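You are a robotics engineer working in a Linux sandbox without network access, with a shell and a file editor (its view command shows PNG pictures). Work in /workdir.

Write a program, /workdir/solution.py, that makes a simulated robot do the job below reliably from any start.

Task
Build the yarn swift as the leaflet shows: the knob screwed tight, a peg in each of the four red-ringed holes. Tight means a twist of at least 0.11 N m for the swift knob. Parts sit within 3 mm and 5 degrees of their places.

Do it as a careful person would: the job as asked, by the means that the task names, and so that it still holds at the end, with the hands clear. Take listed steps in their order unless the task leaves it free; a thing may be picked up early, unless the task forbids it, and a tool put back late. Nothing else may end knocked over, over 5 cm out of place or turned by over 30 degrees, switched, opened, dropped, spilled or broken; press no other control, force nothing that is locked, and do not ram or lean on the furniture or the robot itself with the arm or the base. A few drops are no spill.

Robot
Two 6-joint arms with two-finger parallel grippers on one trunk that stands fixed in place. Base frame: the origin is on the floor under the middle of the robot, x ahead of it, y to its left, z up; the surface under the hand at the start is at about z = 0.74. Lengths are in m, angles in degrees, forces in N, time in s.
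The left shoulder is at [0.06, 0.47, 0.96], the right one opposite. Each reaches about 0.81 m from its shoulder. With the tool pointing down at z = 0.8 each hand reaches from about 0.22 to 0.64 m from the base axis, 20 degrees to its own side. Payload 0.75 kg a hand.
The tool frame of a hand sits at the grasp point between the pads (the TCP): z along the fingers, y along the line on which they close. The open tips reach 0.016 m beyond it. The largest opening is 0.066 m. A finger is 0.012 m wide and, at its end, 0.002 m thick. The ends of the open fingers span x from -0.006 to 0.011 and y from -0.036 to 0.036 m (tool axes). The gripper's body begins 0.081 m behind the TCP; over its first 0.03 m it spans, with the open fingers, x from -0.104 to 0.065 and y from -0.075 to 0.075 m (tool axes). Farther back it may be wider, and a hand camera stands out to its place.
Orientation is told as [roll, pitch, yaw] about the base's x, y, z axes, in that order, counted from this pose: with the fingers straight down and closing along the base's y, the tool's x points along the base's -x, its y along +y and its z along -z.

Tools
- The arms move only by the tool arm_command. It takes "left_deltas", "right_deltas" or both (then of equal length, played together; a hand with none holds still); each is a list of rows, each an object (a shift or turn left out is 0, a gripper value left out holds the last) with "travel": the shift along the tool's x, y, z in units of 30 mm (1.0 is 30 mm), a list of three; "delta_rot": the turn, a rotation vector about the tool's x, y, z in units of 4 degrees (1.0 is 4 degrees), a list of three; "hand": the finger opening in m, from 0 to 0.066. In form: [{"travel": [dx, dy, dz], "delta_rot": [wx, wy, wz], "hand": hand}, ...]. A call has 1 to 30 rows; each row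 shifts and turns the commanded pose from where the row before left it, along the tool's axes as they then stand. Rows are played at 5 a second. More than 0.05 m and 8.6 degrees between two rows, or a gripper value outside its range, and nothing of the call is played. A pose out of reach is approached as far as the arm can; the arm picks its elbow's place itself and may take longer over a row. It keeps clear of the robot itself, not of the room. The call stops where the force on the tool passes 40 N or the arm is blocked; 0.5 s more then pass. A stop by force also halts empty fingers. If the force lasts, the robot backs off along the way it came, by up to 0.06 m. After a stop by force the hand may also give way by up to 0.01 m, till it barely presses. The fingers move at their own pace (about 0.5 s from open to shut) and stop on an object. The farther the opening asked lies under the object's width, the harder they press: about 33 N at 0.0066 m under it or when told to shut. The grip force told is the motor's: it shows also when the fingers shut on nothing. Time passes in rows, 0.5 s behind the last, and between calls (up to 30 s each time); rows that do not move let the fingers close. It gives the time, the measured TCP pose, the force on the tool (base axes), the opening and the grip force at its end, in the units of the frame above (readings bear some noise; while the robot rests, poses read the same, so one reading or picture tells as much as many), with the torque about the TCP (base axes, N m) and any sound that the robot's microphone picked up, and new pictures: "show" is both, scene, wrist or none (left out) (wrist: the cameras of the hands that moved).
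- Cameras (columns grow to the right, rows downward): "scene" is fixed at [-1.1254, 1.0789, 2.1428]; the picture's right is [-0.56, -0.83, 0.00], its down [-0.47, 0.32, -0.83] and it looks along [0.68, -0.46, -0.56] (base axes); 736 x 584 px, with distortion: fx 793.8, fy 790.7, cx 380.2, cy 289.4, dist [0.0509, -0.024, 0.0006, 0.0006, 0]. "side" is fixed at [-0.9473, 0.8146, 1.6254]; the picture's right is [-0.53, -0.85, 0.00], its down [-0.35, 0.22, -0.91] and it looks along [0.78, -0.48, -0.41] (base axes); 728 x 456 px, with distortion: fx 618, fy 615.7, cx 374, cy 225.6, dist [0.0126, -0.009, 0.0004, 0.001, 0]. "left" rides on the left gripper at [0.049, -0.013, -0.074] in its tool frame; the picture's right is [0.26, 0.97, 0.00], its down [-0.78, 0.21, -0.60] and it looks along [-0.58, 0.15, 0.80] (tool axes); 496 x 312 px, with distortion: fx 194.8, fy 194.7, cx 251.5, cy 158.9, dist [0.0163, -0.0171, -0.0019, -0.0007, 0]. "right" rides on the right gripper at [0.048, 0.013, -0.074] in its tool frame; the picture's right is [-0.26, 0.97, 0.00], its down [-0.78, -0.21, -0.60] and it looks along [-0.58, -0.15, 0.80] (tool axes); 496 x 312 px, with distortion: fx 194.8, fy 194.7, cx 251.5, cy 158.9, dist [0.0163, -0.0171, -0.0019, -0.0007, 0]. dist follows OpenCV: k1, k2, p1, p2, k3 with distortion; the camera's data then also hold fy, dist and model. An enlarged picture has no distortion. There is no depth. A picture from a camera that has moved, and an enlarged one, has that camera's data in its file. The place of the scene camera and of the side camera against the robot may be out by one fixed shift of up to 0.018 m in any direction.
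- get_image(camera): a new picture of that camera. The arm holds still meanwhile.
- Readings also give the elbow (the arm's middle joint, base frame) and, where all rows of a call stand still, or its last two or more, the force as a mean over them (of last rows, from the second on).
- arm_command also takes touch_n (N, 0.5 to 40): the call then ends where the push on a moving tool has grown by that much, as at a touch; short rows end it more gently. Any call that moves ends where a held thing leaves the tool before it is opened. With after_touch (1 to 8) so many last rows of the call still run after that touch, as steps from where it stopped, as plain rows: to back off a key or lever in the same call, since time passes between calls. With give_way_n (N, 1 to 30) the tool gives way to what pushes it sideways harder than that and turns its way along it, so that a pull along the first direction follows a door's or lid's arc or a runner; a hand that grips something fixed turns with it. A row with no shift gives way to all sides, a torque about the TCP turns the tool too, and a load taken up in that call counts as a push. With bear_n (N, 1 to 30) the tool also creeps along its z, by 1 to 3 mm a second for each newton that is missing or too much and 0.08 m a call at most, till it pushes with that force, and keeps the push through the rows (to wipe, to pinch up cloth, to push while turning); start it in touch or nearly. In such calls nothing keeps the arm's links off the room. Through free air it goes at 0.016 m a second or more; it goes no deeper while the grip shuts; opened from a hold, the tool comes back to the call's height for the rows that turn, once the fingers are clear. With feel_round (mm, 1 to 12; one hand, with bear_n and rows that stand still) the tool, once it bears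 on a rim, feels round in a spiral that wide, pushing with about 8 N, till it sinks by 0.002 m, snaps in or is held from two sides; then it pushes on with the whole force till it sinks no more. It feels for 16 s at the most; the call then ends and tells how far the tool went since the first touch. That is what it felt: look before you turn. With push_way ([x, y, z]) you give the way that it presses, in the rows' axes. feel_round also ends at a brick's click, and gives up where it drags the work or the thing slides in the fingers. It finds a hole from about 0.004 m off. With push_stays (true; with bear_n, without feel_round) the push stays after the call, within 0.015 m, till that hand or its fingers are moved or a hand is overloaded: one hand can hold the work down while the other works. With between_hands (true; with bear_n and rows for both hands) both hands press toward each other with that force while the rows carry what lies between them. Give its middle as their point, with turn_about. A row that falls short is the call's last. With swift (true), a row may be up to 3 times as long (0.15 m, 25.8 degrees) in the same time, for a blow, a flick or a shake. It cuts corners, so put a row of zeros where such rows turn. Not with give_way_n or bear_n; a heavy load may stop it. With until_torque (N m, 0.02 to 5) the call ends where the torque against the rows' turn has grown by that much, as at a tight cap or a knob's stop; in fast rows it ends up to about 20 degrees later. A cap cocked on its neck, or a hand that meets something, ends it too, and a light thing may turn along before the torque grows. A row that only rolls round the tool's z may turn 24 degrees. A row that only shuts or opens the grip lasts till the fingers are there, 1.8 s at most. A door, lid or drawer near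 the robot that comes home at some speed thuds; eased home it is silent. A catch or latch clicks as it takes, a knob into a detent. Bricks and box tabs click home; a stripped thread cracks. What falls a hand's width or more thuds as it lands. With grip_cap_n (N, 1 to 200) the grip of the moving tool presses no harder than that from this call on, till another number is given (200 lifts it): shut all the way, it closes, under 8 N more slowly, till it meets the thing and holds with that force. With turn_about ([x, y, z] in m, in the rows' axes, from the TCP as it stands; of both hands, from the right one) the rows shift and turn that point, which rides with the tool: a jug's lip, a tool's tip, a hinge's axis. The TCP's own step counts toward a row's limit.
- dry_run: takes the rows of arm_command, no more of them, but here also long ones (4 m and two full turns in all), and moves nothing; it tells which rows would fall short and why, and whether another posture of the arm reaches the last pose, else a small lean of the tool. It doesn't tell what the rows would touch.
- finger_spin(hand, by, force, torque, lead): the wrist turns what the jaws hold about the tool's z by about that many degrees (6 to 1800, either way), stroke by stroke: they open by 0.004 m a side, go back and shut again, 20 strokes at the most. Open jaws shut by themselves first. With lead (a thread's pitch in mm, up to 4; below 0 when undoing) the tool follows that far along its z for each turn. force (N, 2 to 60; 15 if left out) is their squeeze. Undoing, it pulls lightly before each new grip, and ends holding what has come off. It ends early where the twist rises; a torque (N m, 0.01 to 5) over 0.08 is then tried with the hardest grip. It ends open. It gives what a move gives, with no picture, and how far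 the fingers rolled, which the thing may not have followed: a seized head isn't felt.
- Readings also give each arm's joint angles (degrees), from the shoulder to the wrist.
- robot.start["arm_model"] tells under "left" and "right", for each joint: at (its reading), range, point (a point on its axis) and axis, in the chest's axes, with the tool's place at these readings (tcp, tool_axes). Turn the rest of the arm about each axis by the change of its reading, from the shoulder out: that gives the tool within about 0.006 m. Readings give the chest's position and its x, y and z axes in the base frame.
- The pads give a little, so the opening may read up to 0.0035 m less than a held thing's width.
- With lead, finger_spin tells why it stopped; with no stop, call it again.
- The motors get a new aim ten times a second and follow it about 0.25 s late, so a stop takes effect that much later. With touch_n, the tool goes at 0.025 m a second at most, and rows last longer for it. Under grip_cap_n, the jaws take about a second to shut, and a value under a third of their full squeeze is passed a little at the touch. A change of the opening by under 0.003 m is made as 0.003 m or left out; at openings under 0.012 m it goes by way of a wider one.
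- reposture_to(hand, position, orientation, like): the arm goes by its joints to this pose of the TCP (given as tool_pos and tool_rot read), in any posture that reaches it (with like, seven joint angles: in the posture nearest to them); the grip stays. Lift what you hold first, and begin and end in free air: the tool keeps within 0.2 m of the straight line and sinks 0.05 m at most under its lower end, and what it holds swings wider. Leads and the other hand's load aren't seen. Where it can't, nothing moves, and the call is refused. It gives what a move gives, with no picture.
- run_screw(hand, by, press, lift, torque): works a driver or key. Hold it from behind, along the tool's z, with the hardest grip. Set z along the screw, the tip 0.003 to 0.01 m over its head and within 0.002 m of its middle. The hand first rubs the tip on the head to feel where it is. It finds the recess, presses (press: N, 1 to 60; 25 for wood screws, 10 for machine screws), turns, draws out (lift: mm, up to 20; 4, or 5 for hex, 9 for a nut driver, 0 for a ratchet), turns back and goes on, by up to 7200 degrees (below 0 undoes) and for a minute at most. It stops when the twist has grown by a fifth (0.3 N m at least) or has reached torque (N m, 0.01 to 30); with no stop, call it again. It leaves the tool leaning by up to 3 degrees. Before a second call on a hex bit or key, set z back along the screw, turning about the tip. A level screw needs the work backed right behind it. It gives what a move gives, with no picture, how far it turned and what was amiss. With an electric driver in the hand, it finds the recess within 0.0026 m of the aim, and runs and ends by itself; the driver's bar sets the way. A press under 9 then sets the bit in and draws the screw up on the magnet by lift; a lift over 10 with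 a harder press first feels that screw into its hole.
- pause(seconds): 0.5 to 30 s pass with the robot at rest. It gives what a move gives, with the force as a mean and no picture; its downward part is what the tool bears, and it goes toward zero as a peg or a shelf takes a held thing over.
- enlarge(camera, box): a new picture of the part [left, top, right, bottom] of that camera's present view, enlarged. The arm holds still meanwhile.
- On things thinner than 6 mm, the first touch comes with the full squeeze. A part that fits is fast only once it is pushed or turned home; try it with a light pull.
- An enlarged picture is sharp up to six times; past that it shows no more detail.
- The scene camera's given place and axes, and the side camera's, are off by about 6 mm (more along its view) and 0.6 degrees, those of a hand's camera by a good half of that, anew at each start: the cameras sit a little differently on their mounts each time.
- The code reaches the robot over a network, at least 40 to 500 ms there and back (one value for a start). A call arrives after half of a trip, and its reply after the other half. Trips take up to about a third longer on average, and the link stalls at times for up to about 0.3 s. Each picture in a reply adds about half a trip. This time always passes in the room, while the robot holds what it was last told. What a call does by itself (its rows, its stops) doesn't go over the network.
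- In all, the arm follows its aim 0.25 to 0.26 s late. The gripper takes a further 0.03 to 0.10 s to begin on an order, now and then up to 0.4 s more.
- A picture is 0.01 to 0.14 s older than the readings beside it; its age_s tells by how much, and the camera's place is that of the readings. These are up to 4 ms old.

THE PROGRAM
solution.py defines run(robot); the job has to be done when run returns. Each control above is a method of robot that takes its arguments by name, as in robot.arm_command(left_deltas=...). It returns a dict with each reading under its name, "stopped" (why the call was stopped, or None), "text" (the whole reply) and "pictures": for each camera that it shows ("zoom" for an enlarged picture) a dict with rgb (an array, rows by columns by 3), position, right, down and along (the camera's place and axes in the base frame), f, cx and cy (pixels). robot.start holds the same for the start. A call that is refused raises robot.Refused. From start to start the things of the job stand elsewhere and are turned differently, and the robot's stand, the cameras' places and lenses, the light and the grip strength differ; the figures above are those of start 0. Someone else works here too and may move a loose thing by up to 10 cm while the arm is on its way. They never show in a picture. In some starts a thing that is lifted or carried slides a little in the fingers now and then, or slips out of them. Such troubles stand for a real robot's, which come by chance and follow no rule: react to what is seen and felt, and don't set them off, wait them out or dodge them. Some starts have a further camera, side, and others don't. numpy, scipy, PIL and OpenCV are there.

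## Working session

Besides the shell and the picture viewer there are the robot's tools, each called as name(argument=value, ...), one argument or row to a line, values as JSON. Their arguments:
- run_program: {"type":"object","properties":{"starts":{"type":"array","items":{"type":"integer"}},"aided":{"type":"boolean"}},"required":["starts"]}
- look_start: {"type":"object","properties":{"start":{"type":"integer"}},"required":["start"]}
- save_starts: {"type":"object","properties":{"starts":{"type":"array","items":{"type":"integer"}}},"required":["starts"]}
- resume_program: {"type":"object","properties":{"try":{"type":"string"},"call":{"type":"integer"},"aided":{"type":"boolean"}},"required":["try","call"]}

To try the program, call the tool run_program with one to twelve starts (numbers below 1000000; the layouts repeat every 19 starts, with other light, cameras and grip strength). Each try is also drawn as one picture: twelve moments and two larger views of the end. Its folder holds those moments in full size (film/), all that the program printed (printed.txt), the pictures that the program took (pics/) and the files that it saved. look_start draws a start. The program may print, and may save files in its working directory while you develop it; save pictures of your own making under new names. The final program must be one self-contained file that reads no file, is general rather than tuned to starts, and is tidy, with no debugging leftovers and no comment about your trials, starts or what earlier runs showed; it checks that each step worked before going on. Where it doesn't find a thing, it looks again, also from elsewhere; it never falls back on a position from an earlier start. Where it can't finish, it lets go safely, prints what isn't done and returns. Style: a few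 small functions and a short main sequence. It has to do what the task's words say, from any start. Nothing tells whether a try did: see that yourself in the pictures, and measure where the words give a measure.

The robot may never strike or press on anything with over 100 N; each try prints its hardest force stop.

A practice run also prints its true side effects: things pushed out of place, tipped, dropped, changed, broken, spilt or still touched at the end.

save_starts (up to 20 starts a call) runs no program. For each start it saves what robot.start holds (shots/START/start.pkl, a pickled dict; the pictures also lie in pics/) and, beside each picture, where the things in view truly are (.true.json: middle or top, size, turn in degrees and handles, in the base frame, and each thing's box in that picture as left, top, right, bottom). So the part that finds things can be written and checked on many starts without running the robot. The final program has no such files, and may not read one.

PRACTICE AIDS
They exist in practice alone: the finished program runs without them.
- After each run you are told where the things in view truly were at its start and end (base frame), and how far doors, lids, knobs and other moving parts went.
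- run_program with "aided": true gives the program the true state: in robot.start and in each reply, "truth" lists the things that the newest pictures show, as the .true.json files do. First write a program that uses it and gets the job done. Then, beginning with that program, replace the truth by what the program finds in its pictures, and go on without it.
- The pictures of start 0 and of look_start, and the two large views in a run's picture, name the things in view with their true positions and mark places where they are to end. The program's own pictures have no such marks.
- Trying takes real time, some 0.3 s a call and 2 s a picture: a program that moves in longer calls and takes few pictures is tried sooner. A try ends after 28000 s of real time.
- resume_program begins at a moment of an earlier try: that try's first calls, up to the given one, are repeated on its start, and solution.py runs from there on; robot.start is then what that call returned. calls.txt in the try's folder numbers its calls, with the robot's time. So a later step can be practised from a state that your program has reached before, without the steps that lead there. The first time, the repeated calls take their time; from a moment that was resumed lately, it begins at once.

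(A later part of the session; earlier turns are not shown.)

```bash
cd /workdir && cat dev/core.py
```

```text
"""Builds the yarn swift: collar, pale arm, dark arm, knob, four pegs."""
from contextlib import suppress
from itertools import product

import cv2
import numpy as np
from scipy.optimize import least_squares
from scipy.spatial.transform import Rotation

BENCH = 0.74
DEG = np.pi / 180
OPEN = 0.066
REACH = 0.578           # shoulder to wrist, a little short of a straight arm
HAND = 0.2              # wrist to grasp point
JOINTS = [0, 1, 3, 4, 5, 6]
WIGGLE = np.sin(np.outer(np.arange(1, 25) * np.pi / 12, (2, 3, 0)))
LIFT = np.radians([0, -1.9, -0.85, 0, 0.25, 0])     # how far the command leads the joints on the way up


class Trouble(Exception):
    """A step could not be done."""


# ---------------------------------------------------------------- geometry

def frame(pos=(0, 0, 0), turn=(0, 0, 0)):
    T = np.eye(4)
    T[:3, :3], T[:3, 3] = cv2.Rodrigues(np.array(turn, float))[0], pos
    return T


def upright(pos=(0, 0, 0), yaw=0.0):
    return frame(pos, (0, 0, yaw))


def pointing(pos, yaw, lean=0.0):
    """Tool pose with the fingers down, leaning towards the direction `yaw`."""
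    return upright(pos, yaw) @ frame(turn=(0, -lean, 0)) @ np.diag([-1., 1, -1, 1])


def between(A, B):
    """Shift and rotation vector that take pose A to pose B, in A's axes."""
    D = np.linalg.inv(A) @ B
    sine = (D[[2, 0, 1], [1, 2, 0]] - D[[1, 2, 0], [2, 0, 1]]) / 2
    angle = np.arctan2(np.linalg.norm(sine), (np.trace(D) - 2) / 2)
    return np.r_[D[:3, 3], sine / np.sinc(angle / np.pi)]


def place(T, points):
    return np.asarray(points) @ T[..., :3, :3].swapaxes(-1, -2) + T[..., None, :3, 3]


def unit(v):
    return v / (np.linalg.norm(v, axis=-1, keepdims=True) + 1e-12)


def heading(T):
    return np.arctan2(-T[0, 1], T[1, 1])


def wrap(angle, period=2 * np.pi):
    return (angle + period / 2) % period - period / 2


def grid(span, step, length=0.0):
    """Level shifts that cover a square of half-width `span`, drawn out along x by `length`."""
    xs, ys = (np.arange(-round(half / step), round(half / step) + 1) * step for half in (span + length, span))
    return np.array([(x, y, 0) for x in xs for y in ys])


def raised(T, height):
    return frame((0, 0, height)) @ T


def turns(T, degrees):
    return [T @ upright(yaw=angle * DEG) for angle in degrees]


def facing(T, yaw, period):
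    """T turned by a whole number of periods so that it heads nearest to `yaw`."""
    return upright(T[:3, 3], yaw + wrap(heading(T) - yaw, period))


# ------------------------------------------------------------------ vision

def ring(radius, z, x=0.0, count=48):
    a = np.arange(count) * 2 * np.pi / count
    return np.c_[x + radius * np.cos(a), radius * np.sin(a), np.full(count, z)]


def block(low, high, radius=0.0):
    """Corner points of a box with rounded edges."""
    low, high = np.array(low), np.array(high)
    signs, ball = np.array(list(product((-1, 1), repeat=3))), unit(np.array(list(product(range(3), repeat=3))[1:]))
    return np.unique((signs[:, None] * ((high - low) / 2 + radius * (ball - 1))).reshape(-1, 3), axis=0) + (low + high) / 2


def ramp(value, zero, one):
    return np.clip((value - zero) / (one - zero), 0, 1)


class Shape:
    """A part as the camera sees it: its colour, convex solids, and the rims of holes and such."""

    def __init__(self, name, tint, solids, marks=(), width=0.0, sway=0):
        self.name, self.tint, self.solids, self.marks = name, tint, solids, list(marks)
        self.width, self.sway = width, sway     # between the fingers; degrees that it may tip there

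    def outline(self, eye, step, marks=True):
        """Points on the edges seen from `eye`, and the way into the material at each."""
        loops = []
        for solid in self.solids:
            ahead = unit(np.clip(eye, solid.min(axis=0), solid.max(axis=0)) - eye)
            right = unit(np.cross(ahead, (0.3, 0.9, 0.01)))
            seen = (solid - eye) @ np.array([right, np.cross(right, ahead), ahead]).T
            loops.append(solid[cv2.convexHull(np.float32(seen[:, :2] / seen[:, 2:]), returnPoints=False)[:, 0]])
        cones = [unit(np.cross(eye - loop, np.roll(loop, -1, 0) - loop)) for loop in loops]
        points, ways = [], []
        for k, loop in enumerate(loops + marks * self.marks):
            sides = np.roll(loop, -1, 0) - loop
            ends = np.r_[0, np.cumsum(np.linalg.norm(sides, axis=1))]
            at = np.arange(step / 2, ends[-1], step)
            i = np.searchsorted(ends, at) - 1
            on = loop[i] + unit(sides[i]) * (at - ends[i])[:, None]
            bare = np.ones(len(on), bool)
            for cone in cones[:k] + cones[k + 1:] if k < len(cones) else []:
                bare &= ((on - eye) @ cone.T).min(axis=1) < 0
            points.append(on[bare])
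            ways.append(unit(np.cross(eye - on, sides[i]))[bare])
        return np.vstack(points), np.vstack(ways)


def brown(light, red, blue):
    return ramp(red, 0.0, 0.08) * ramp(light, -0.1, -0.35) * ramp(light, -1.9, -1.5)


def blond(light, red, blue):
    return ramp(blue, 0.27, 0.19) * ramp(red, 0.02, -0.04) * ramp(light, -0.15, 0.1)


def grey(light, red, blue):
    return ramp(blue, 0.14, 0.26) * ramp(red, 0.0, -0.1)


def white(light, red, blue):
    return grey(light, red, blue) * ramp(light, -0.2, 0.05)


def black(light, red, blue):
    return -2 * light


def coal(light, red, blue):
    return ramp(red, 0.05, -0.05) * ramp(light, -0.1, -0.4)


def scarlet(light, red, blue):
    return ramp(red, 0.15, 0.45)


def turned(*profile):
    return np.vstack([ring(radius, z) for radius, z in profile])


def crossed(parts):
    return parts + [place(upright(yaw=90 * DEG), part) for part in parts]


HOLES = [ring(radius, 0.016, side * x) for side in (-1, 1)
         for radius, x in ((0.005, 0.11), (0.005, 0.15), (0.0105, 0.15), (0.005, 0.19))]
NOTCH = np.array([(0.0144, -0.014, 0.008), (0.0144, 0.014, 0.008), (0.0144, 0.014, 0.016), (0.0144, -0.014, 0.016)])
FOOT = Shape('foot', brown, crossed([block((-0.14, -0.02, 0), (0.14, 0.02, 0.022), 0.0045)]))
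COLLAR = Shape('collar', white, [turned((0.018, 0), (0.018, 0.02))], [ring(0.018, 0.02), ring(0.0049, 0.02)], 0.036)
PALE = Shape('pale arm', blond, [block((x0, -0.014, 0), (x1, 0.014, z), 0.001) for x0, x1, z in (
    (-0.22, -0.0144, 0.016), (-0.02, 0.02, 0.008), (0.0144, 0.22, 0.016))], HOLES + [ring(0.0049, 0.008), NOTCH], 0.028, 12)
DARK = Shape('dark arm', brown, [block((-0.22, -0.014, 0), (0.22, 0.014, 0.016), 0.001)], HOLES + [ring(0.0049, 0.016)], 0.028, 12)
SWIFT = Shape('swift', None, crossed(DARK.solids), crossed(HOLES))
KNOB = Shape('knob', black, [turned((0.0154, 0), (0.0154, 0.02), (0.0137, 0.022))], [], 0.032)
SEATED_PEG = Shape('peg', None, [turned((0.008, 0.014), (0.008, 0.082), (0.0056, 0.087)),
                                 turned((0.0056, 0.087), (0.0086, 0.095), (0.0086, 0.101), (0.0036, 0.106))])
PEG = Shape('peg', None, SEATED_PEG.solids + [turned((0.0038, 0), (0.0049, 0.0012), (0.0049, 0.014))], [], 0.016)
RING = Shape('red ring', scarlet, [ring(0.0105, 0)], [ring(0.007, 0), ring(0.005, 0)])
TRAY = Shape('peg tray', grey, [block((-0.124, -0.079, 0.006), (0.124, 0.079, 0.009))])


def fingers(opening):
    """Two convex solids that enclose the fingers, in the tool's frame."""
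    finger = np.array([(-0.003, 0, 0.018), (0.008, 0, 0.018), (0.008, 0.002, 0.018), (0.016, 0.05, -0.042),
                       (0.021, 0.008, -0.06), (-0.03, 0.008, -0.06), (-0.03, 0.09, -0.06)])
    return [(finger + (0, opening / 2, 0)) * (1, side, 1) for side in (-1, 1)]


def camera_pose(picture):
    T = frame(picture['position'])
    T[:3, :3] = np.array([picture['right'], picture['down'], picture['along']]).T
    return T


class View:
    """An undistorted hand-camera picture, with the camera's and the tool's pose."""

    def __init__(self, picture, joints, tool, camera, bench=None):
        self.joints, self.tool, self.camera = joints, tool, camera
        self.lens = np.array([[picture['f'], 0, picture['cx']],
                              [0, picture.get('fy', picture['f']), picture['cy']], [0, 0, 1]])
        self.rgb = cv2.undistort(picture['rgb'], self.lens, np.array(picture.get('dist', np.zeros(5))))
        self.free = np.ones(self.rgb.shape[:2], np.uint8)
        hsv = cv2.cvtColor(self.rgb, cv2.COLOR_RGB2HSV)
        self.bench = np.median(self.rgb[(hsv[..., 1] > 50) & (hsv[..., 2] > 70)], axis=0) if bench is None else bench

    def tinted(self, tint):
        """How far each pixel has a certain colour, judged against the bench."""
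        r, g, b = np.moveaxis(np.log((cv2.GaussianBlur(self.rgb, (0, 0), 0.8) + 2.0) / self.bench), 2, 0)
        return tint(g, r - g, b - g)

    def colour(self, tint, points):
        """How far the points in view have that colour, on average."""
        values = self.sample(self.tinted(tint), self.pixels(points))
        return np.nansum(values) / max(np.isfinite(values).sum(), 1)

    def pixels(self, points):
        seen = place(np.linalg.inv(self.camera), points) @ self.lens.T
        return seen[..., :2] / np.maximum(seen[..., 2:], 1e-3)

    def hide(self, points):
        """Leaves out the part of the picture that a convex solid covers."""
        ahead = place(np.linalg.inv(self.camera), points)[:, 2] > 0.005
        if ahead.any():
            hull = cv2.convexHull(self.pixels(points[ahead]).astype(np.int32))
            cv2.fillConvexPoly(self.free, hull, 0)

    def hide_part(self, shape, T, margin):
        for solid in shape.solids:
            self.hide(place(T, solid + margin * np.sign(solid - solid.mean(axis=0))))

    def sample(self, image, pixels):
        """The image at these pixels; nan where it is hidden or outside."""
        image = np.where(self.free[..., None], np.atleast_3d(image), np.nan).astype(np.float32)
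        u = pixels.reshape(len(pixels), -1, 2).astype(np.float32)
        return cv2.remap(image, u, None, cv2.INTER_LINEAR, borderValue=[np.nan] * 4).reshape(*pixels.shape[:-1], -1)

    def eye(self, T):
        return (np.linalg.inv(T) @ self.camera)[:3, 3]

    def search(self, shape, poses, shifts, step, by_colour=True):
        """Of all `poses` moved by all `shifts`, the one whose outline stands out best, and its score (0 to 1)."""
        image, best = self.tinted(shape.tint) if by_colour else np.log(self.rgb + 10.0), (-1.0, None)
        for T in poses:
            points, ways = shape.outline(self.eye(T), 2 * step, not by_colour)
            inner, outer = (self.sample(image, self.pixels(place(T, points + side * step * ways) + shifts[:, None]))
                            for side in (1, -1))
            contrast = 2 * (inner - outer)[..., 0] if by_colour else 4 * np.linalg.norm(inner - outer, axis=2)
            scores = np.nan_to_num(np.tanh(contrast)).mean(axis=1)
            if scores.max() > best[0]:
                best = (scores.max(), frame(shifts[scores.argmax()]) @ T)
        return best

    def edges(self, shape, T, window, tint=None):
        """Outline points that have an edge within `window` pixels: point, edge pixel, edge normal."""
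        eye = self.eye(T)
        points, ways = shape.outline(eye, 1.5 * np.linalg.norm(eye) / self.lens[0, 0], tint is None)
        at = self.pixels(place(T, points))
        along = unit(self.pixels(place(T, points + 1e-4 * np.cross(ways, eye - points))) - at)
        normal = along[:, ::-1] * (1, -1)
        normal *= np.sign(((self.pixels(place(T, points + 1e-4 * ways)) - at) * normal).sum(1))[:, None]
        steps = np.arange(-window - 3, window + 3.1, 0.5)
        grid = at[:, None, None] + steps[:, None, None] * normal[:, None, None] + [[-1], [0], [1]] * along[:, None, None]
        colour = np.log(self.sample(self.rgb, grid).mean(axis=2) + 10)
        slope = np.nan_to_num(np.linalg.norm(colour[:, 4:-8] - colour[:, 8:-4], axis=2))
        before, here, after = slope[:, :-2], slope[:, 1:-1], slope[:, 2:]
        strength = here * (here >= before) * (here > after) * (before * after > 0)
        if tint is not None:
            inside = self.sample(tint, grid).mean(axis=(2, 3))
            strength *= (inside[:, 13:-1] * (1 - inside[:, 1:-13]) > 0.3)
        found = (strength.max(axis=1) > 0.06) & np.isfinite(colour[:, len(steps) // 2, 0])
        pick = np.arange(len(at)), (strength * np.exp(-(steps[7:-7] / window) ** 2)).argmax(axis=1)
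        offset = steps[7:][pick[1]] + 0.25 * (before - after)[pick] / np.minimum((before - 2 * here + after)[pick], -1e-6)
        return points[found], (at + offset[:, None] * normal)[found], normal[found]

    def fit(self, shape, start, slack, windows=(6, 4, 3, 2, 2), by_colour=False):
        """Pulls the outline onto the picture's edges; `slack` is how far `start` may be out, along and about its axes.

        Returns the pose and the share of the outline in view that lies on an edge."""
        x, slack, tint = np.zeros(6), np.array(slack, float), self.tinted(shape.tint) if by_colour else None

        def misses(x):
            return ((self.pixels(place(start @ frame(x[:3], x[3:]), points)) - pixels) * normal).sum(axis=1)

        for window in windows:
            points, pixels, normal = self.edges(shape, start @ frame(x[:3], x[3:]), window, tint)
            for _ in range(4):
                miss = misses(x)
                slopes = np.array([misses(x + 1e-6 * e) - miss for e in np.eye(6)]) / 1e-6
                weighted = slopes / (1 + (4 * miss / window) ** 2)
                x -= np.linalg.solve(weighted @ slopes.T + np.diag(slack ** -2), weighted @ miss + x / slack ** 2)
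        T = start @ frame(x[:3], x[3:])
        outline = shape.outline(self.eye(T), 1.5 * np.linalg.norm(self.eye(T)) / self.lens[0, 0], not by_colour)[0]
        in_view = np.isfinite(self.sample(self.free, self.pixels(place(T, outline)))).sum()
        return T, (np.abs(misses(x)) < 0.6).sum() / max(in_view, len(outline) / 8)


# -------------------------------------------------------------------- arms

class Arm:
    """One arm. Poses are true ones: the readings corrected by the calibrated joint offsets."""

    def __init__(self, robot, side):
        self.robot, self.side, self.sign = robot, side, 1 if side == 'right' else -1
        model, chest = robot.start['arm_model'][side], np.array(robot.start['chest position'])
        self.zero = np.radians(model['at'])[JOINTS]
        self.points, self.axes = np.array(model['point'])[JOINTS] + chest, unit(np.array(model['axis'])[JOINTS])
        self.home = frame(model['tcp'] + chest, cv2.Rodrigues(np.array(model['tool_axes']).T)[0][:, 0])
        self.shoulder = self.points[1]
        self.offsets, self.sightings = np.zeros(6), []
        self.reply, self.aim, self.bench, self.parked = robot.start, None, None, False
        self.foot = None                                # where this arm last saw the foot
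        self.load = self.held = self.origin = None      # the part in the hand, its pose there, where it came from
        self.told_mount = np.linalg.inv(self.reading()) @ camera_pose(robot.start['pictures'][side])
        self.mount = self.told_mount

    def forward(self, q):
        """Tool pose at the joint angles q, and its derivative in the tool's axes."""
        T, axes, points = np.eye(4), [], []
        for axis, point, angle in zip(self.axes, self.points, q - self.zero):
            axes.append(T[:3, :3] @ axis)
            points.append(T[:3, :3] @ point + T[:3, 3])
            T = T @ frame(point, axis * angle) @ frame(-point)
        T = T @ self.home
        return T, np.c_[np.cross(axes, T[:3, 3] - points) @ T[:3, :3], axes @ T[:3, :3]].T

    def inverse(self, T):
        bearing = self.bearing(T[:3, 3] - HAND * T[:3, 2])
        q = np.array([self.sign * bearing, 0.5, 1.3, 0, 1.3, wrap(self.sign * (bearing - heading(T)))])
        for _ in range(30):
            here, slopes = self.forward(q)
            miss = between(here, T)
            if np.abs(miss).max() < 1e-7:
                return q
            q = q + np.clip(np.linalg.solve(slopes, miss), -0.4, 0.4)
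        raise Trouble(f'the {self.side} arm cannot reach {np.round(T[:3, 3], 2)}')

    def bearing(self, point):
        return np.arctan2(point[1] - self.shoulder[1], point[0] - self.shoulder[0])

    def reaches(self, T):
        return np.linalg.norm(T[:3, 3] - HAND * T[:3, 2] - self.shoulder) < REACH

    def reading(self):
        roll, pitch, yaw = np.radians(self.reply[self.side + '_tool_rot'])
        return (upright(self.reply[self.side + '_tool_pos'], yaw) @ frame(turn=(0, pitch, 0))
                @ frame(turn=(roll, 0, 0)) @ pointing((0, 0, 0), 0))

    def pose(self):
        return self.forward(self.inverse(self.reading()) + self.offsets)[0]

    def commanded(self):
        return self.forward(self.aim + self.offsets)[0]

    def push(self):
        return self.reply[self.side + '_force'][2]

    def twist(self):
        return self.reply[self.side + '_wrist_torque'][2]

    def opening(self):
        return self.reply[self.side + '_opening']

    def call(self, control, **arguments):
        """Uses one of the robot's controls and tells why it stopped, if it did."""
        try:
            self.reply, self.parked = getattr(self.robot, control)(**arguments), False
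        except self.robot.Refused as refusal:
            raise Trouble(f'the {self.side} arm refused: {refusal}')
        if self.reply['stopped']:
            self.aim = self.inverse(self.reading())
        return self.reply['stopped']

    def reposture(self, q):
        """Goes to the joint angles q, which also sets the commanded pose anew."""
        T, like = self.forward(q)[0], np.zeros(7)
        like[JOINTS] = np.degrees(q)
        angles = Rotation.from_matrix((T @ pointing((0, 0, 0), 0))[:3, :3]).as_euler('xyz', degrees=True)
        if self.call('reposture_to', hand=self.side, position=T[:3, 3].tolist(),
                     orientation=angles.tolist(), like=like.tolist()):
            raise Trouble(f'the {self.side} arm {self.reply["stopped"]}')
        self.aim = q

    def park(self):
        if not self.parked:
            if self.aim is not None:
                self.go(self.within_reach(raised(self.commanded(), max(0.99 - self.commanded()[2, 3], 0))), hand=OPEN)
            self.reposture(self.inverse(pointing((0.3, -0.55 * self.sign, 1.02), 0)))
            self.parked = True

    def play(self, path, hand=None):
        """Commands the joint angles in `path`, one row each, and lets the arm come to rest."""
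        poses = [self.forward(q)[0] for q in [self.aim, *path]]
        steps = [between(a, b) for a, b in zip(poses, poses[1:])] + [np.zeros(6)] * 2
        rows = [{'travel': (s[:3] / 0.03).tolist(), 'delta_rot': (s[3:] / (4 * DEG)).tolist()} for s in steps]
        if hand is not None:
            rows[0]['hand'] = hand
        for i in range(0, len(rows), 30):
            if self.call('arm_command', **{self.side + '_deltas': rows[i:i + 30]}):
                raise Trouble(f'the {self.side} arm {self.reply["stopped"]}')
        self.aim = [self.aim, *path][-1]

    def roll(self, angle, **limits):
        """Turns the last joint to `angle`, and tells whether something stopped it."""
        by = (angle - self.aim[5]) / DEG
        count = int(abs(by) / 23) + 1
        self.aim = np.r_[self.aim[:5], angle]
        rows = [{'delta_rot': [0, 0, by / count / 4]}] * count + [{}]
        return self.call('arm_command', **{self.side + '_deltas': rows}, **limits)

    def go(self, *goals, step=0.025, hand=None):
        """Moves through the goals on straight lines, `step` metres a row."""
        path = [self.aim]
        for goal in goals:
            q0, q1 = path[-1], self.inverse(goal) - self.offsets
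            p0, p1 = self.forward(q0)[0][:3, 3], self.forward(q1)[0][:3, 3]
            turn = np.abs(q1 - q0)[[0, 3, 4, 5]].sum()
            count = int(max(np.linalg.norm(p1 - p0), 0.2 * turn) / step) + 1
            for share in np.arange(1, count + 1) / count:
                T = self.forward(q0 + share * (q1 - q0))[0]
                T[:3, 3] = p0 + share * (p1 - p0)
                path.append(self.inverse(T))
        self.play(path[1:], hand)

    def within_reach(self, T):
        """T, drawn level towards the shoulder as far as need be."""
        wrist = T[:3, 3] - HAND * T[:3, 2] - self.shoulder
        excess = np.linalg.norm(wrist[:2]) - np.sqrt(REACH ** 2 - wrist[2] ** 2)
        return frame(-max(excess, 0) * unit(wrist * (1, 1, 0))) @ T

    def travel(self, *goals, height=0.94, hand=None):
        """Goes to the last goal by way of the others, crossing at `height` or above."""
        high = [raised(T, max(height - T[2, 3], 0)) for T in (self.commanded(), *goals)]
        self.go(*map(self.within_reach, high), goals[-1], hand=hand)

    def rise(self, height):
        """Lifts straight up, having first taken up the joints' friction."""
        self.play([self.inverse(self.reading()) + LIFT])
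        self.go(raised(self.commanded(), height), step=0.006)

    def lower(self, goal, held=np.eye(4), mouth=0.0, care=0.0005, wiggles=0, push=3.0, home=0.003):
        """Sinks the hand's load onto `goal`, steering by the readings, and returns the height that is left.

        It is lined up to within `care` before it passes the height `mouth`. Where it bears
        `push` newtons while still more than `home` too high, it is wiggled, ever wider."""
        aim, free, patience = between(goal, self.commanded() @ held), [2.0], 14
        widths = list(np.linspace(0.003, 0.006, wiggles))
        for _ in range(80):
            off, figure = between(goal, self.pose() @ held), np.zeros((1, 3))
            gap, miss = off[2] - mouth, np.linalg.norm(off[:2])
            blocked = gap < 0.016 and self.push() > max(np.median(free), 2) + push
            if off[2] < 0.0005 or self.push() > 16 or blocked and (off[2] < home or not widths):
                break
            if blocked:
                figure = widths.pop(0) * WIGGLE
            elif gap > 0 and len(widths) == wiggles:
                free.append(self.push())
                aim -= off * (0.7, 0.7, 0, 0.4, 0.4, 0.5)
                if miss > care + 0.1 * max(gap - 0.003, 0) and patience:
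                    patience -= 1
                    aim[:2] -= 0.0003 * unit(off[:2])
                else:
                    aim[2] -= np.clip(gap / 4, 0.002, 0.012)
            else:
                aim[2] -= 0.002
            self.play([self.inverse(goal @ frame(aim[:3] + shift, aim[3:]) @ np.linalg.inv(held)) - self.offsets
                       for shift in figure])
        return off[2]

    def look(self):
        picture = self.robot.get_image(camera=self.side)['pictures'][self.side]
        q = self.inverse(camera_pose(picture) @ np.linalg.inv(self.told_mount))
        tool = self.forward(q + self.offsets)[0]
        view = View(picture, q, tool, tool @ self.mount, self.bench)
        self.bench = view.bench
        for finger in fingers(self.opening()):
            view.hide(place(tool, finger))
        return view

    def look_at(self, point, distance, swing=0.0, lean=0.0):
        """Brings `point` into the free upper part of the picture, leaning further where it must, and looks."""
        sight = distance * unit(np.array([-0.3, -0.1 * self.sign, 0.95])) + self.mount[:3, 3]
        for extra in np.arange(0, 50, 3) * DEG:
            T = pointing(point, self.bearing(point), lean + extra) @ upright(yaw=swing) @ frame(-sight)
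            if self.reaches(T):
                break
        self.travel(T, height=T[2, 3], hand=OPEN)
        return self.look()

    def calibrate(self):
        """Finds the joint offsets and the camera's mount that explain all sightings of the foot; returns the misfit."""
        def unpack(x):
            return x[:6], self.told_mount @ frame(x[6:9], x[9:12]), upright((x[12], x[13], BENCH), x[14])

        def misses(x):
            offsets, mount, foot = unpack(x)
            each = [between(foot, self.forward(q + offsets)[0] @ mount @ seen) for q, seen in self.sightings]
            return np.r_[(np.array(each) / [5e-4, 5e-4, 1e-3, 0.008, 0.008, 0.004]).ravel(),
                         x[:12] / ([0.04] * 3 + [0.07] * 3 + [0.005] * 3 + [0.008] * 3),
                         between(told, self.forward(first + offsets)[0])[:3] / 0.005]

        first, seen = self.sightings[0]
        told = self.forward(first)[0]
        foot = told @ self.told_mount @ seen
        solved = least_squares(misses, np.r_[np.zeros(12), foot[:2, 3], heading(foot)], loss='soft_l1', x_scale=0.01)
        self.offsets, self.mount, self.foot = unpack(solved.x)
        return solved.cost
```

```bash
cd /workdir && cat dev/main.py
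```

```text
# ----------------------------------------------------------------- finding

WORK = upright((0.418, -0.03, BENCH), 55 * DEG)     # where both hands reach and the swift turns clear of everything
LEGS, ARMS, TOP, TIP = 0.022, 0.042, 0.058, 0.07    # heights: top of the legs, bottom and top of the arms, spindle's tip
RACK = [upright((x, -0.035, 0.01)) for x in (-0.09, -0.03, 0.03, 0.09)]     # the pegs' places in their tray
LOOKOUTS = {'left': [(0.5, 0.33, -105), (0.5, 0.44, -105), (0.44, 0.2, -105), (0.44, 0.3, -20),
                     (0.42, 0.05, -105), (0.42, 0.05, -20)],
            'right': [(0.44, -0.29, 100), (0.44, -0.19, 100), (0.44, -0.39, 100), (0.44, -0.25, 15),
                      (0.44, -0.03, 100), (0.44, -0.03, 15)]}


def sight_foot(arm, view, poses, shifts, step):
    score, T = view.search(FOOT, poses, shifts, step)
    T, share = view.fit(FOOT, T, (0.02, 0.02, 0.02, 0.1, 0.1, 0.1), (12, 8, 6, 4, 3, 2, 2), by_colour=True)
    log('foot', round(score, 2), round(share, 2), desc(T))
    if score > 0.3 and share > 0.5:
        arm.sightings.append((view.joints, np.linalg.inv(view.camera) @ T))
        return True


def survey(arm):
    """Finds the foot and calibrates the arm on it, looking from many sides."""
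    arm.sightings = []
    for point in WORK[:3, 3] + [(0, 0.04, 0), (0.1, 0.1, 0), (-0.07, 0.13, 0), (0.12, -0.05, 0)]:
        if sight_foot(arm, arm.look_at(point, 0.34), turns(upright(point), range(0, 90, 5)), grid(0.18, 0.012), 0.012):
            break
    else:
        raise Trouble('the foot is not in sight')
    misfit = arm.calibrate()
    for distance, swing, lean in ((0.26, 0, 0), (0.2, 60, 0), (0.28, 90, 15), (0.19, 0, 0),
                                  (0.2, -60, 0), (0.28, -90, 15), (0.3, -30, 25), (0.19, 20, 28)):
        view = arm.look_at(arm.foot[:3, 3], distance, swing * DEG, lean * DEG)
        sight_foot(arm, view, turns(arm.foot, range(-9, 10, 3)), grid(0.04, 0.008), 0.008)
        misfit = arm.calibrate()
    log('CAL', arm.side, desc(arm.foot), np.degrees(arm.offsets), mm(np.linalg.inv(arm.told_mount) @ arm.mount), round(misfit, 1), len(arm.sightings))
    if misfit > 60 or len(arm.sightings) < 7:
        raise Trouble('the sightings of the foot do not agree')


def locate_foot(arm, view, span=0.012, turn=3, swift=None):
    if swift is not None:
        view.hide_part(SWIFT, swift, 0.003)
    score, T = view.search(FOOT, turns(arm.foot, range(-turn, turn + 1, 3)), grid(span, 0.004), 0.005)
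    T, share = view.fit(FOOT, T, (0.01, 0.01, 0.001, 0.004, 0.004, 0.05), by_colour=True)
    log('foot at', round(score, 2), round(share, 2), desc(T)); PICS[-1]['lying'] = (FOOT.name, T, arm.foot)
    if share < 0.25:
        raise Trouble('the foot is not where it was')
    arm.foot = upright((*T[:2, 3], BENCH), heading(T))
    return arm.foot


def locate(view, shape, near, span=0.012, turn=0, height=0.003):
    """Where a part stands that is known to within `span` metres, `turn` degrees and `height` metres."""
    score, T = view.search(shape, turns(near, np.arange(-turn, turn + 0.1, 0.5)), grid(span, 0.002), 0.002, by_colour=False)
    T, share = max((view.fit(shape, T @ frame((x, 0, 0)), (0.005, 0.005, height, 0.002, 0.002, 0.02))
                    for x in (0, 0.004, -0.004, 0.008, -0.008)), key=lambda fit: fit[1])
    log('lying', shape.name, round(score, 2), round(share, 2), desc(T)); PICS[-1]['lying'] = (shape.name, T, near)
    if share < (0.3 if shape is SWIFT else 0.5):
        raise Trouble(f'the {shape.name} is not where it was')
    return upright(T[:3, 3], heading(T))


def scan(arm):
    """Pictures of the arm's side of the bench, from one lookout after another."""
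    for x, y, yaw in LOOKOUTS[arm.side]:
        point = np.array([x, y, BENCH])
        yield point, arm.look_at(point, 0.37, arm.bearing(point) - yaw * DEG)


def find(arm, shape, swift=None):
    """Looks for a loose part, anywhere but on the swift, and makes sure of it from close by."""
    for point, view in scan(arm):
        if swift is not None:
            view.hide_part(SWIFT, swift, 0.008)
        middle = upright(point + (0, 0, 0.004))
        if shape in (PALE, DARK):
            score, T = view.search(shape, turns(middle, range(-90, 90, 2)), grid(0.18, 0.008), 0.006)
            shifts = grid(0.012, 0.002, 0.08) @ T[:3, :3].T
            T = view.search(shape, turns(T, np.arange(-3, 3.1, 0.5)), shifts, 0.002, by_colour=False)[1]
        else:
            score, T = view.search(shape, [frame(shift) @ middle for shift in grid(0.16, 0.08)], grid(0.04, 0.003), 0.0035)
        log('find', shape.name, round(score, 2), desc(T)); PICS[-1]['lying'] = (shape.name, T, T)
        if score > (0.78 if shape is KNOB else 0.5):
            with suppress(Trouble):
                close = 0.2 if shape in (PALE, DARK) else 0.28
                return locate(arm.look_at(T[:3, 3], close), shape, T, 0.016, 2 * (shape in (PALE, DARK)))
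    raise Trouble(f'the {shape.name} is not in sight')


def find_tray(arm):
    """The peg tray, with its rack on the side of negative y."""
    for point, view in scan(arm):
        score, T = view.search(TRAY, turns(upright(point), range(-90, 90, 4)), grid(0.2, 0.008), 0.008)
        T, share = view.fit(TRAY, T, (0.01, 0.01, 0.0002, 0.001, 0.001, 0.1), (8, 6, 4, 3), by_colour=True)
        log('tray', round(score, 2), round(share, 2), desc(T)); PICS[-1]['lying'] = (TRAY.name, T, T)
        if score > 0.55:
            T = upright(T[:3, 3], heading(T))
            return min(turns(T, (0, 180)), key=lambda T: view.colour(grey, place(T, grid(0, 0.005, 0.1) + RACK[0][:3, 3] * (0, 1, 2))))
    raise Trouble('the peg tray is not in sight')


def locate_swift(arm, near):
    """The crossed arms, heading along the end of the pale one that is nearest to the heading of `near`."""
    view = arm.look_at(near[:3, 3], 0.33)
    T = view.search(SWIFT, turns(near, range(0, 90, 2)), grid(0.024, 0.004), 0.004, by_colour=False)[1]
    T = locate(view, SWIFT, T, 0.006, 2, 0.0002)
    T = max(turns(T, (0, 90)), key=lambda T: view.colour(blond, place(T, grid(0, 0.005, 0.1) + (0, 0, 0.016))))
    arm.foot[:2, 3] = T[:2, 3]
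    T[:2, 3] = locate_foot(arm, view, 0.004, 45, T)[:2, 3]
    return facing(T, heading(near), np.pi)


def locate_ring(view, near, span):
    score, T = view.search(RING, [near], grid(span, 0.001), 0.0012)
    log('ring', round(score, 2), desc(T)); PICS[-1]['lying'] = (RING.name, T, near)
    if score < 0.1:
        raise Trouble('the red ring is not in sight')
    return T


def in_hand(arm):
    """Takes a picture and finds in it how the part lies in the hand; the part is then left out of the view."""
    view, shape = arm.look(), arm.load
    pads, before = view.tool @ frame((0.004, 0, 0.01)), view.tool @ arm.held
    poses = [pads @ frame(turn=(0, angle * DEG, 0)) @ np.linalg.inv(pads) @ before
             for angle in np.arange(-shape.sway, shape.sway + 1, 1.5)]
    score, T = view.search(shape, poses, grid(0.005, 0.00125)[:, [0, 2, 1]] @ view.tool[:3, :3].T, 0.001, by_colour=False)
    slack = (0.004, 0.002, 0.003, 0.005, 0.0005 + 0.002 * shape.sway, 0.005)
    T, share = max((view.fit(shape, start, slack, (5, 3, 2, 2)) for start in (before, T)), key=lambda fit: fit[1])
    d = between(before, T); log('held', shape.name, round(score, 2), round(share, 2), d[:3] * 1000, np.degrees(d[3:]), mm(np.linalg.inv(view.tool) @ T)); PICS[-1]['held'] = (shape.name, T, before)
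    if share < 0.3:
        raise Trouble(f'the {shape.name} does not sit right in the hand')
    view.hide_part(shape, T, 0.0005)
    arm.held = np.linalg.inv(view.tool) @ T
    return view


# ---------------------------------------------------------------- handling

HAND_BOXES = np.array([(-0.008, 0.012, 0.006, 0.0, 0.018), (-0.02, 0.02, 0.02, -0.035, 0.0),
                       (-0.03, 0.03, 0.03, -0.081, -0.035), (0.03, 0.067, 0.01, -0.1, -0.063),
                       (-0.04, 0.04, 0.05, -0.2, -0.081), (-0.104, 0.067, 0.05, -0.2, -0.105)])


def rim(length, width, height):
    """Points along the upper edges of a box."""
    points = grid(width, 0.004, length - width)
    return points[(np.abs(points) > (length - 0.003, width - 0.003, 1)).any(axis=1)] + (0, 0, height)


def obstacles(foot, tray, pegs, swift=None):
    """Points on the things that the hand has to keep clear of."""
    peg = np.vstack([ring(0.009, z, count=12) for z in np.arange(0.106, 0, -0.01)])
    parts = [place(foot, leg) for leg in crossed([rim(0.14, 0.02, LEGS)])]
    parts += [place(tray, rim(0.128, 0.08, 0.024)), place(tray, rim(0.128, 0.084, 0.024))] + [place(tray @ T, peg) for T in pegs]
    return np.vstack(parts + [place(swift, bar) for bar in crossed([rim(0.22, 0.016, 0.016)]) if swift is not None])


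def choose_grip(arm, point, yaw, leans, opening, obstacles):
    """The tool pose at `point` that keeps clear of the obstacles and heads nearest to `yaw`."""
    back, front, side, top, bottom = HAND_BOXES.T

    def merit(T):
        x, y, z = place(np.linalg.inv(T), obstacles).T[:, :, None]
        gaps = x - np.clip(x, back, front), np.maximum(np.abs(y) - side - opening / 2, 0), z - np.clip(z, top, bottom)
        return (min(np.linalg.norm(gaps, axis=0).min(), 0.007) - 0.001 * abs(heading(T) - yaw) - 0.003 * (1 + T[2, 2])
                - (not arm.reaches(raised(T, 0.04))))

    best = max((pointing(point, arm.bearing(point) + swing * DEG, lean * DEG)
                for swing in range(-130, 131, 10) for lean in leans), key=merit)
    log('grip', desc(best), round(merit(best) * 1000, 1))
    return best


def close_on(arm, part, grip, width, care=0.001):
    """Sinks the open hand to `grip`, a pose in the part's frame, and shuts it."""
    if arm.lower(part, np.linalg.inv(grip), mouth=0.012, care=care) > 0.008:
        raise Trouble('something is in the way of the fingers')
    arm.play([], hand=0.0)
    if abs(arm.opening() + 0.0013 - width) > 0.003:
        raise Trouble('the fingers have missed')


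def take(arm, shape, part, tool, height=0.94):
    """Grips the part with the tool pose `tool`, and lifts it."""
    if shape not in (PALE, DARK):
        part = upright(part[:3, 3], heading(tool))
    grip = np.linalg.inv(part) @ tool
    arm.travel(raised(tool, 0.085 if shape is PEG else 0.06), height=height, hand=shape.width + 0.016)
    part = locate(arm.look(), SEATED_PEG if shape is PEG else shape, part, height=0.001 if shape is PEG else 0.002)
    close_on(arm, part, grip, shape.width)
    arm.load, arm.held, arm.origin = shape, np.linalg.inv(arm.pose()) @ part, part
    arm.rise(0.035)
    in_hand(arm)


def carry(arm, goal):
    """Brings the part in the hand to `goal`; the long arms keep to the middle of the bench, away from the leaflet."""
    via = [pointing((0.39, max(T[1, 3], 0.12), 0.88), 0, 15 * DEG) for T in (arm.pose(), goal) if arm.load in (PALE, DARK)]
    arm.travel(*via, goal @ np.linalg.inv(arm.held), height=0.89 if via else 0.94)


def release(arm):
    arm.load = None
    arm.play([], hand=min(arm.opening() + 0.015, OPEN))
    arm.rise(0.05)


def put_on_spindle(arm, goal, aim_at, mouth, home=0.003):
    """Lines the part in the hand up over `goal`, as `aim_at` finds it in a picture, and lowers it to within `home`."""
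    hover = BENCH + TIP + 0.022 - goal[2, 3]
    carry(arm, raised(goal, hover + 0.008))
    for nudge in (0, -0.0015, 0.0015):
        arm.go(raised(goal, hover) @ np.linalg.inv(arm.held), step=0.012)
        view = in_hand(arm)
        with suppress(Trouble):
            goal = upright((*aim_at(view)[:2, 3], goal[2, 3]), heading(goal)); PICS[-1]['goal'] = goal
        first = arm.lower(goal @ frame((nudge, 0, 0)), arm.held, mouth, wiggles=6, home=home)
        in_hand(arm)
        left = between(goal, arm.pose() @ arm.held)[2]
        log('SEAT', arm.load.name, 'nudge', nudge, 'left', round(first * 1000, 1), round(left * 1000, 1), 'off', between(goal, arm.pose() @ arm.held)[:2] * 1000, 'F', arm.push())
        if left < home + 0.0015:
            return goal
        arm.rise(hover - left - 0.01)
    raise Trouble(f'the {arm.load.name} does not go onto the spindle')


def press_on(arm, slat, home):
    """Presses one arm of the swift down and level with a fingertip on either side of the spindle.

    It is wiggled until it is less than `home` too high; returns how much that is in the end."""
    below = facing(slat @ upright((0, 0, 0.012), 90 * DEG), arm.bearing(slat[:3, 3]), np.pi)
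    tips = pointing((0.004, 0, 0.0165), 0)
    arm.travel(raised(below @ tips, 0.04), height=0.85, hand=0.05)
    left = arm.lower(below, np.linalg.inv(tips), mouth=0.02, care=0.001, wiggles=6, home=home + 0.004) - 0.004
    log('PRESS', round(left * 1000, 1), arm.push())
    arm.rise(0.03)
    return left


def slide(arm, part, goal):
    """Slides the gripped thing over the bench, from the pose `part` to `goal`."""
    held = np.linalg.inv(arm.pose()) @ part
    arm.go(raised(goal, 0.005) @ np.linalg.inv(held), step=0.008)
    for _ in range(2):
        off = between(goal, arm.pose() @ held) * (1, 1, 0, 0, 0, 1)
        arm.go(arm.commanded() @ held @ frame(-off[:3], -off[3:]) @ np.linalg.inv(held), step=0.004)


def screw_tight(arm, height):
    """Turns the gripped knob clockwise, stroke by stroke, until it holds a twist well above the one asked for."""
    for _ in range(16):
        stop = arm.roll(135 * DEG, until_torque=0.15); log('stroke', desc(arm.pose()), arm.twist(), arm.opening(), round(arm.aim[5] / DEG), stop)
        if stop:
            for _ in range(12):
                arm.roll(arm.aim[5] + 3 * DEG); log('creep', arm.twist())
                if arm.twist() > 0.2:
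                    return
        arm.play([], hand=KNOB.width + 0.01)
        arm.roll(-135 * DEG)
        arm.go(raised(arm.commanded(), (height - arm.pose()[2, 3]) / 2), hand=0.0)
        if abs(arm.opening() + 0.002 - KNOB.width) > 0.003:
            raise Trouble('the knob is not on the spindle')
    raise Trouble('the knob does not get tight')


def turn_swift(arm, swift, by):
    """Turns the swift with the open fingers astride one of its arms."""
    def fork(angle):
        point = place(upright(swift[:3, 3], angle), (0.11, 0, 0.021))[0]
        return pointing(point, arm.bearing(point), 7 * DEG) @ upright(yaw=wrap(arm.bearing(point) - angle - np.pi))

    start = heading(facing(swift, -95 * DEG - by / 2, 90 * DEG))
    arm.travel(raised(fork(start), 0.04), hand=0.05)
    if arm.lower(fork(start) @ pointing((0, 0, 0), 0), pointing((0, 0, 0), 0), mouth=0.012, care=0.002) > 0.006:
        raise Trouble('the fingers do not get astride the arm')
    arm.play([], hand=0.034)
    arm.go(*map(fork, np.linspace(start, start + by + 0.07 * np.sign(by), 10)), step=0.008)
    release(arm)


def put_in_ring(arm, near):
    """Puts the peg in the hand into the ringed hole near `near`. The arm of the swift gives a little under it."""
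    carry(arm, raised(near, 0.045))
    for nudge in (0, -0.0015, 0.0015, 0):
        arm.go(raised(near, 0.03) @ np.linalg.inv(arm.held), step=0.012)
        view = in_hand(arm)
        T = view.fit(RING, locate_ring(view, near, 0.03), (0.005, 0.005, 0.0002, 0.002, 0.002, 0.002), (4, 3, 2, 2))[0]
        near = upright(T[:3, 3], heading(near)); PICS[-1]['goal'] = near
        left = arm.lower(near @ frame((nudge, 0, -0.018)), arm.held, 0.018, wiggles=4, home=0.006)
        view = in_hand(arm)
        shoulder = view.tool @ arm.held @ frame((0, 0, 0.014))
        off = between(shoulder, locate_ring(view, shoulder, 0.014))[:2]
        log('SEAT peg', nudge, 'left', round(left * 1000, 1), 'off', off * 1000, 'F', arm.push(), desc(near))
        if np.linalg.norm(off) < 0.0045:
            return near
        arm.rise(0.025)
    raise Trouble('the peg does not go into its hole')


def let_go(arm):
    """Empties the hand after a trouble: what it still holds goes back to where it came from."""
    arm.aim = arm.inverse(arm.reading())
    if arm.load and arm.opening() > arm.load.width - 0.005:
        with suppress(Trouble):
            arm.rise(0.06)
            carry(arm, raised(arm.origin, 0.04))
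            arm.lower(arm.origin, arm.held, mouth=0.016, wiggles=3 * (arm.load is PEG))
    release(arm)
    arm.park()


# ------------------------------------------------------------------- steps

class Job:
    """The steps of the leaflet. Each can be begun anew after a trouble."""

    def __init__(self, robot):
        self.left, self.right = Arm(robot, 'left'), Arm(robot, 'right')
        self.swift = self.first = None
        self.knob_on = False

    def set_foot(self, arm):
        """Slides the foot by one of its legs to the work spot."""
        survey(arm)
        for _ in range(4):
            foot = facing(arm.foot, arm.bearing(arm.foot[:3, 3]), 90 * DEG)
            goal = facing(WORK, heading(foot), 90 * DEG)
            if (np.abs(foot - goal)[:2, 3] < (0.005, 0.008)).all() and abs(heading(foot) - heading(goal)) < 6 * DEG:
                return
            grips = [pointing((-0.045 - lean / 1000, 0, 0.026), 0, lean * DEG) for lean in range(0, 45, 3)]
            grip = next((g for g in grips if all(arm.reaches(raised(T @ g, 0.03)) for T in (foot, goal))), grips[-1])
            arm.travel(raised(foot @ grip, 0.04), height=0.87, hand=OPEN)
            close_on(arm, foot, grip, 0.041, care=0.003)
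            slide(arm, foot, goal)
            release(arm)
            arm.foot = goal
            locate_foot(arm, arm.look_at(WORK[:3, 3], 0.24), 0.04, 12)
        raise Trouble('the foot does not stay at the work spot')

    def fit_collar(self, arm):
        survey(arm)
        tray = find_tray(arm)
        collar = find(arm, COLLAR)
        point = collar[:3, 3] + (0, 0, 0.0225)
        take(arm, COLLAR, collar, choose_grip(arm, point, arm.bearing(point), (0, 10, 20), 0.052, obstacles(arm.foot, tray, RACK)))
        goal = upright(arm.foot[:3, 3] + (0, 0, LEGS), arm.bearing(WORK[:3, 3]))
        put_on_spindle(arm, goal, lambda view: locate_foot(arm, view), mouth=0.038)
        release(arm)

    def take_arm(self, arm, shape):
        slat = find(arm, shape)
        slat = facing(slat, arm.bearing(slat[:3, 3]), np.pi)
        take(arm, shape, slat, slat @ pointing((-0.025, 0, 0.0215), 0, 17 * DEG), height=0.88)

    def fit_pale_arm(self, arm):
        locate_foot(arm, arm.look_at(WORK[:3, 3], 0.26), 0.06, 15)
        self.take_arm(arm, PALE)
        put_on_spindle(arm, upright(arm.foot[:3, 3] + (0, 0, ARMS)), lambda view: locate_foot(arm, view), mouth=0.018)
        release(arm)

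    def fit_dark_arm(self, arm):
        near = upright(arm.foot[:3, 3] + (0, 0, ARMS))
        pale = locate(arm.look_at(near[:3, 3], 0.25), PALE, near, 0.016, 10, 0.0002)
        arm.foot[:2, 3] = pale[:2, 3]
        self.take_arm(arm, DARK)
        dark = put_on_spindle(arm, pale @ upright(yaw=-90 * DEG), lambda view: locate(view, PALE, pale, 0.01, 2, 0.0002),
                              mouth=0.016, home=0.0125)
        release(arm)
        self.swift = dark @ upright(yaw=90 * DEG)

    def join_arms(self, arm):
        """Presses the dark arm down until it is flush with the pale one."""
        self.swift = locate_swift(arm, self.swift)
        level = press_on(arm, self.swift, 0.004)
        if level > 0.004 or press_on(arm, self.swift @ upright(yaw=90 * DEG), level + 0.0015) > level + 0.002:
            raise Trouble('the arms do not sit in each other')

    def turn(self, arm, by):
        turn_swift(arm, self.swift, by)
        self.swift = locate_swift(arm, self.swift @ upright(yaw=by / 2))

    def take_knob(self, arm):
        """Turns the swift's arms out of the way if need be, and picks the knob up."""
        try:
            knob = find(arm, KNOB, self.swift)
        except Trouble:
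            self.turn(arm, -45 * DEG)
            knob = find(arm, KNOB, self.swift)
        x, y = between(self.swift, knob)[:2]
        if min(abs(x), abs(y)) < 0.06 and np.hypot(x, y) < 0.28:
            self.turn(arm, wrap(np.arctan2(y, x) + 45 * DEG, 90 * DEG))
        point, others = knob[:3, 3] + (0, 0, 0.0225), obstacles(arm.foot, find_tray(arm), RACK, self.swift)
        take(arm, KNOB, knob, choose_grip(arm, point, arm.bearing(point), (0,), 0.048, others))

    def fit_knob(self, arm):
        self.swift = locate_swift(arm, self.swift)
        seat = upright(self.swift[:3, 3] + (0, 0, 0.016), arm.bearing(WORK[:3, 3]))
        if self.knob_on and arm.look().colour(coal, place(seat, ring(0.008, 0.026))) > 0.5:
            grip = pointing((0, 0, 0.0235), 0)
            arm.travel(raised(seat @ grip, 0.05), hand=0.048)
            close_on(arm, seat, grip, KNOB.width)
        else:
            self.take_knob(arm)
            put_on_spindle(arm, seat, lambda view: locate_foot(arm, view, swift=self.swift), mouth=0.012, home=0.0095)
            self.knob_on, arm.load = True, None
        screw_tight(arm, seat[2, 3] + 0.0235)
        here = upright(arm.pose()[:3, 3])
        if np.linalg.norm((here - WORK)[:2, 3]) > 0.008:
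            slide(arm, here, upright((*WORK[:2, 3], here[2, 3])))
        self.swift[:2, 3] = arm.pose()[:2, 3]
        release(arm)

    def fit_peg(self, arm, number):
        """Turns the next empty ring to one spot, over a leg of the foot, and puts a peg into it there."""
        self.swift = locate_swift(arm, self.swift)
        if self.first is None:
            self.first = heading(facing(arm.foot, heading(self.swift), 90 * DEG))
        for _ in range(4):
            by = wrap(self.first - number * 90 * DEG - heading(self.swift)); log('by', round(by / DEG, 1))
            if abs(by) < (3 if number == 3 else 8) * DEG:
                break
            self.turn(arm, by)
        else:
            raise Trouble('the swift does not turn')
        tray = find_tray(arm)
        peg, others = tray @ RACK[number], obstacles(arm.foot, tray, RACK[number + 1:])
        take(arm, PEG, peg, choose_grip(arm, peg[:3, 3] + (0, 0, 0.06), heading(tray) + 90 * DEG, (15,), 0.032, others))
        hole = put_in_ring(arm, facing(self.swift, -135 * DEG, 90 * DEG) @ upright((0.15, 0, 0.016), np.pi))
        release(arm)
        locate(arm.look(), SEATED_PEG, raised(hole, -0.014), 0.006, height=0.001)

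    def attempt(self, arm, step, *arguments):
        """Does one step with one arm, the other parked; after a trouble it lets go and begins the step anew."""
        for _ in range(4):
            try:
                (self.right if arm is self.left else self.left).park()
                if arm.aim is None:
                    arm.park()
                step(arm, *arguments)
                return True
            except Trouble as trouble:
                print(f'Trouble: {trouble}.'); log('TROUBLE', trouble, arm.reply['t'])
                with suppress(Trouble):
                    let_go(arm)
        return False


def run(robot):
    job = Job(robot)
    steps = [('foot', job.left, job.set_foot), ('collar', job.right, job.fit_collar),
             ('pale arm', job.left, job.fit_pale_arm), ('dark arm', job.left, job.fit_dark_arm),
             ('joint', job.right, job.join_arms), ('knob', job.right, job.fit_knob)]
    steps += [(f'peg {k + 1}', job.right, job.fit_peg, k) for k in range(4)]
    for k, (name, *step) in enumerate(steps):
        log('==', name, job.left.reply['t'], job.right.reply['t'], round(time.time() - T0)); TAG[0] = name
        if not job.attempt(*step):
            print('Not done:', ', '.join(name for name, *_ in steps[k:]))
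            break
    for arm in (job.left, job.right):
        with suppress(Trouble):
            arm.park()
```

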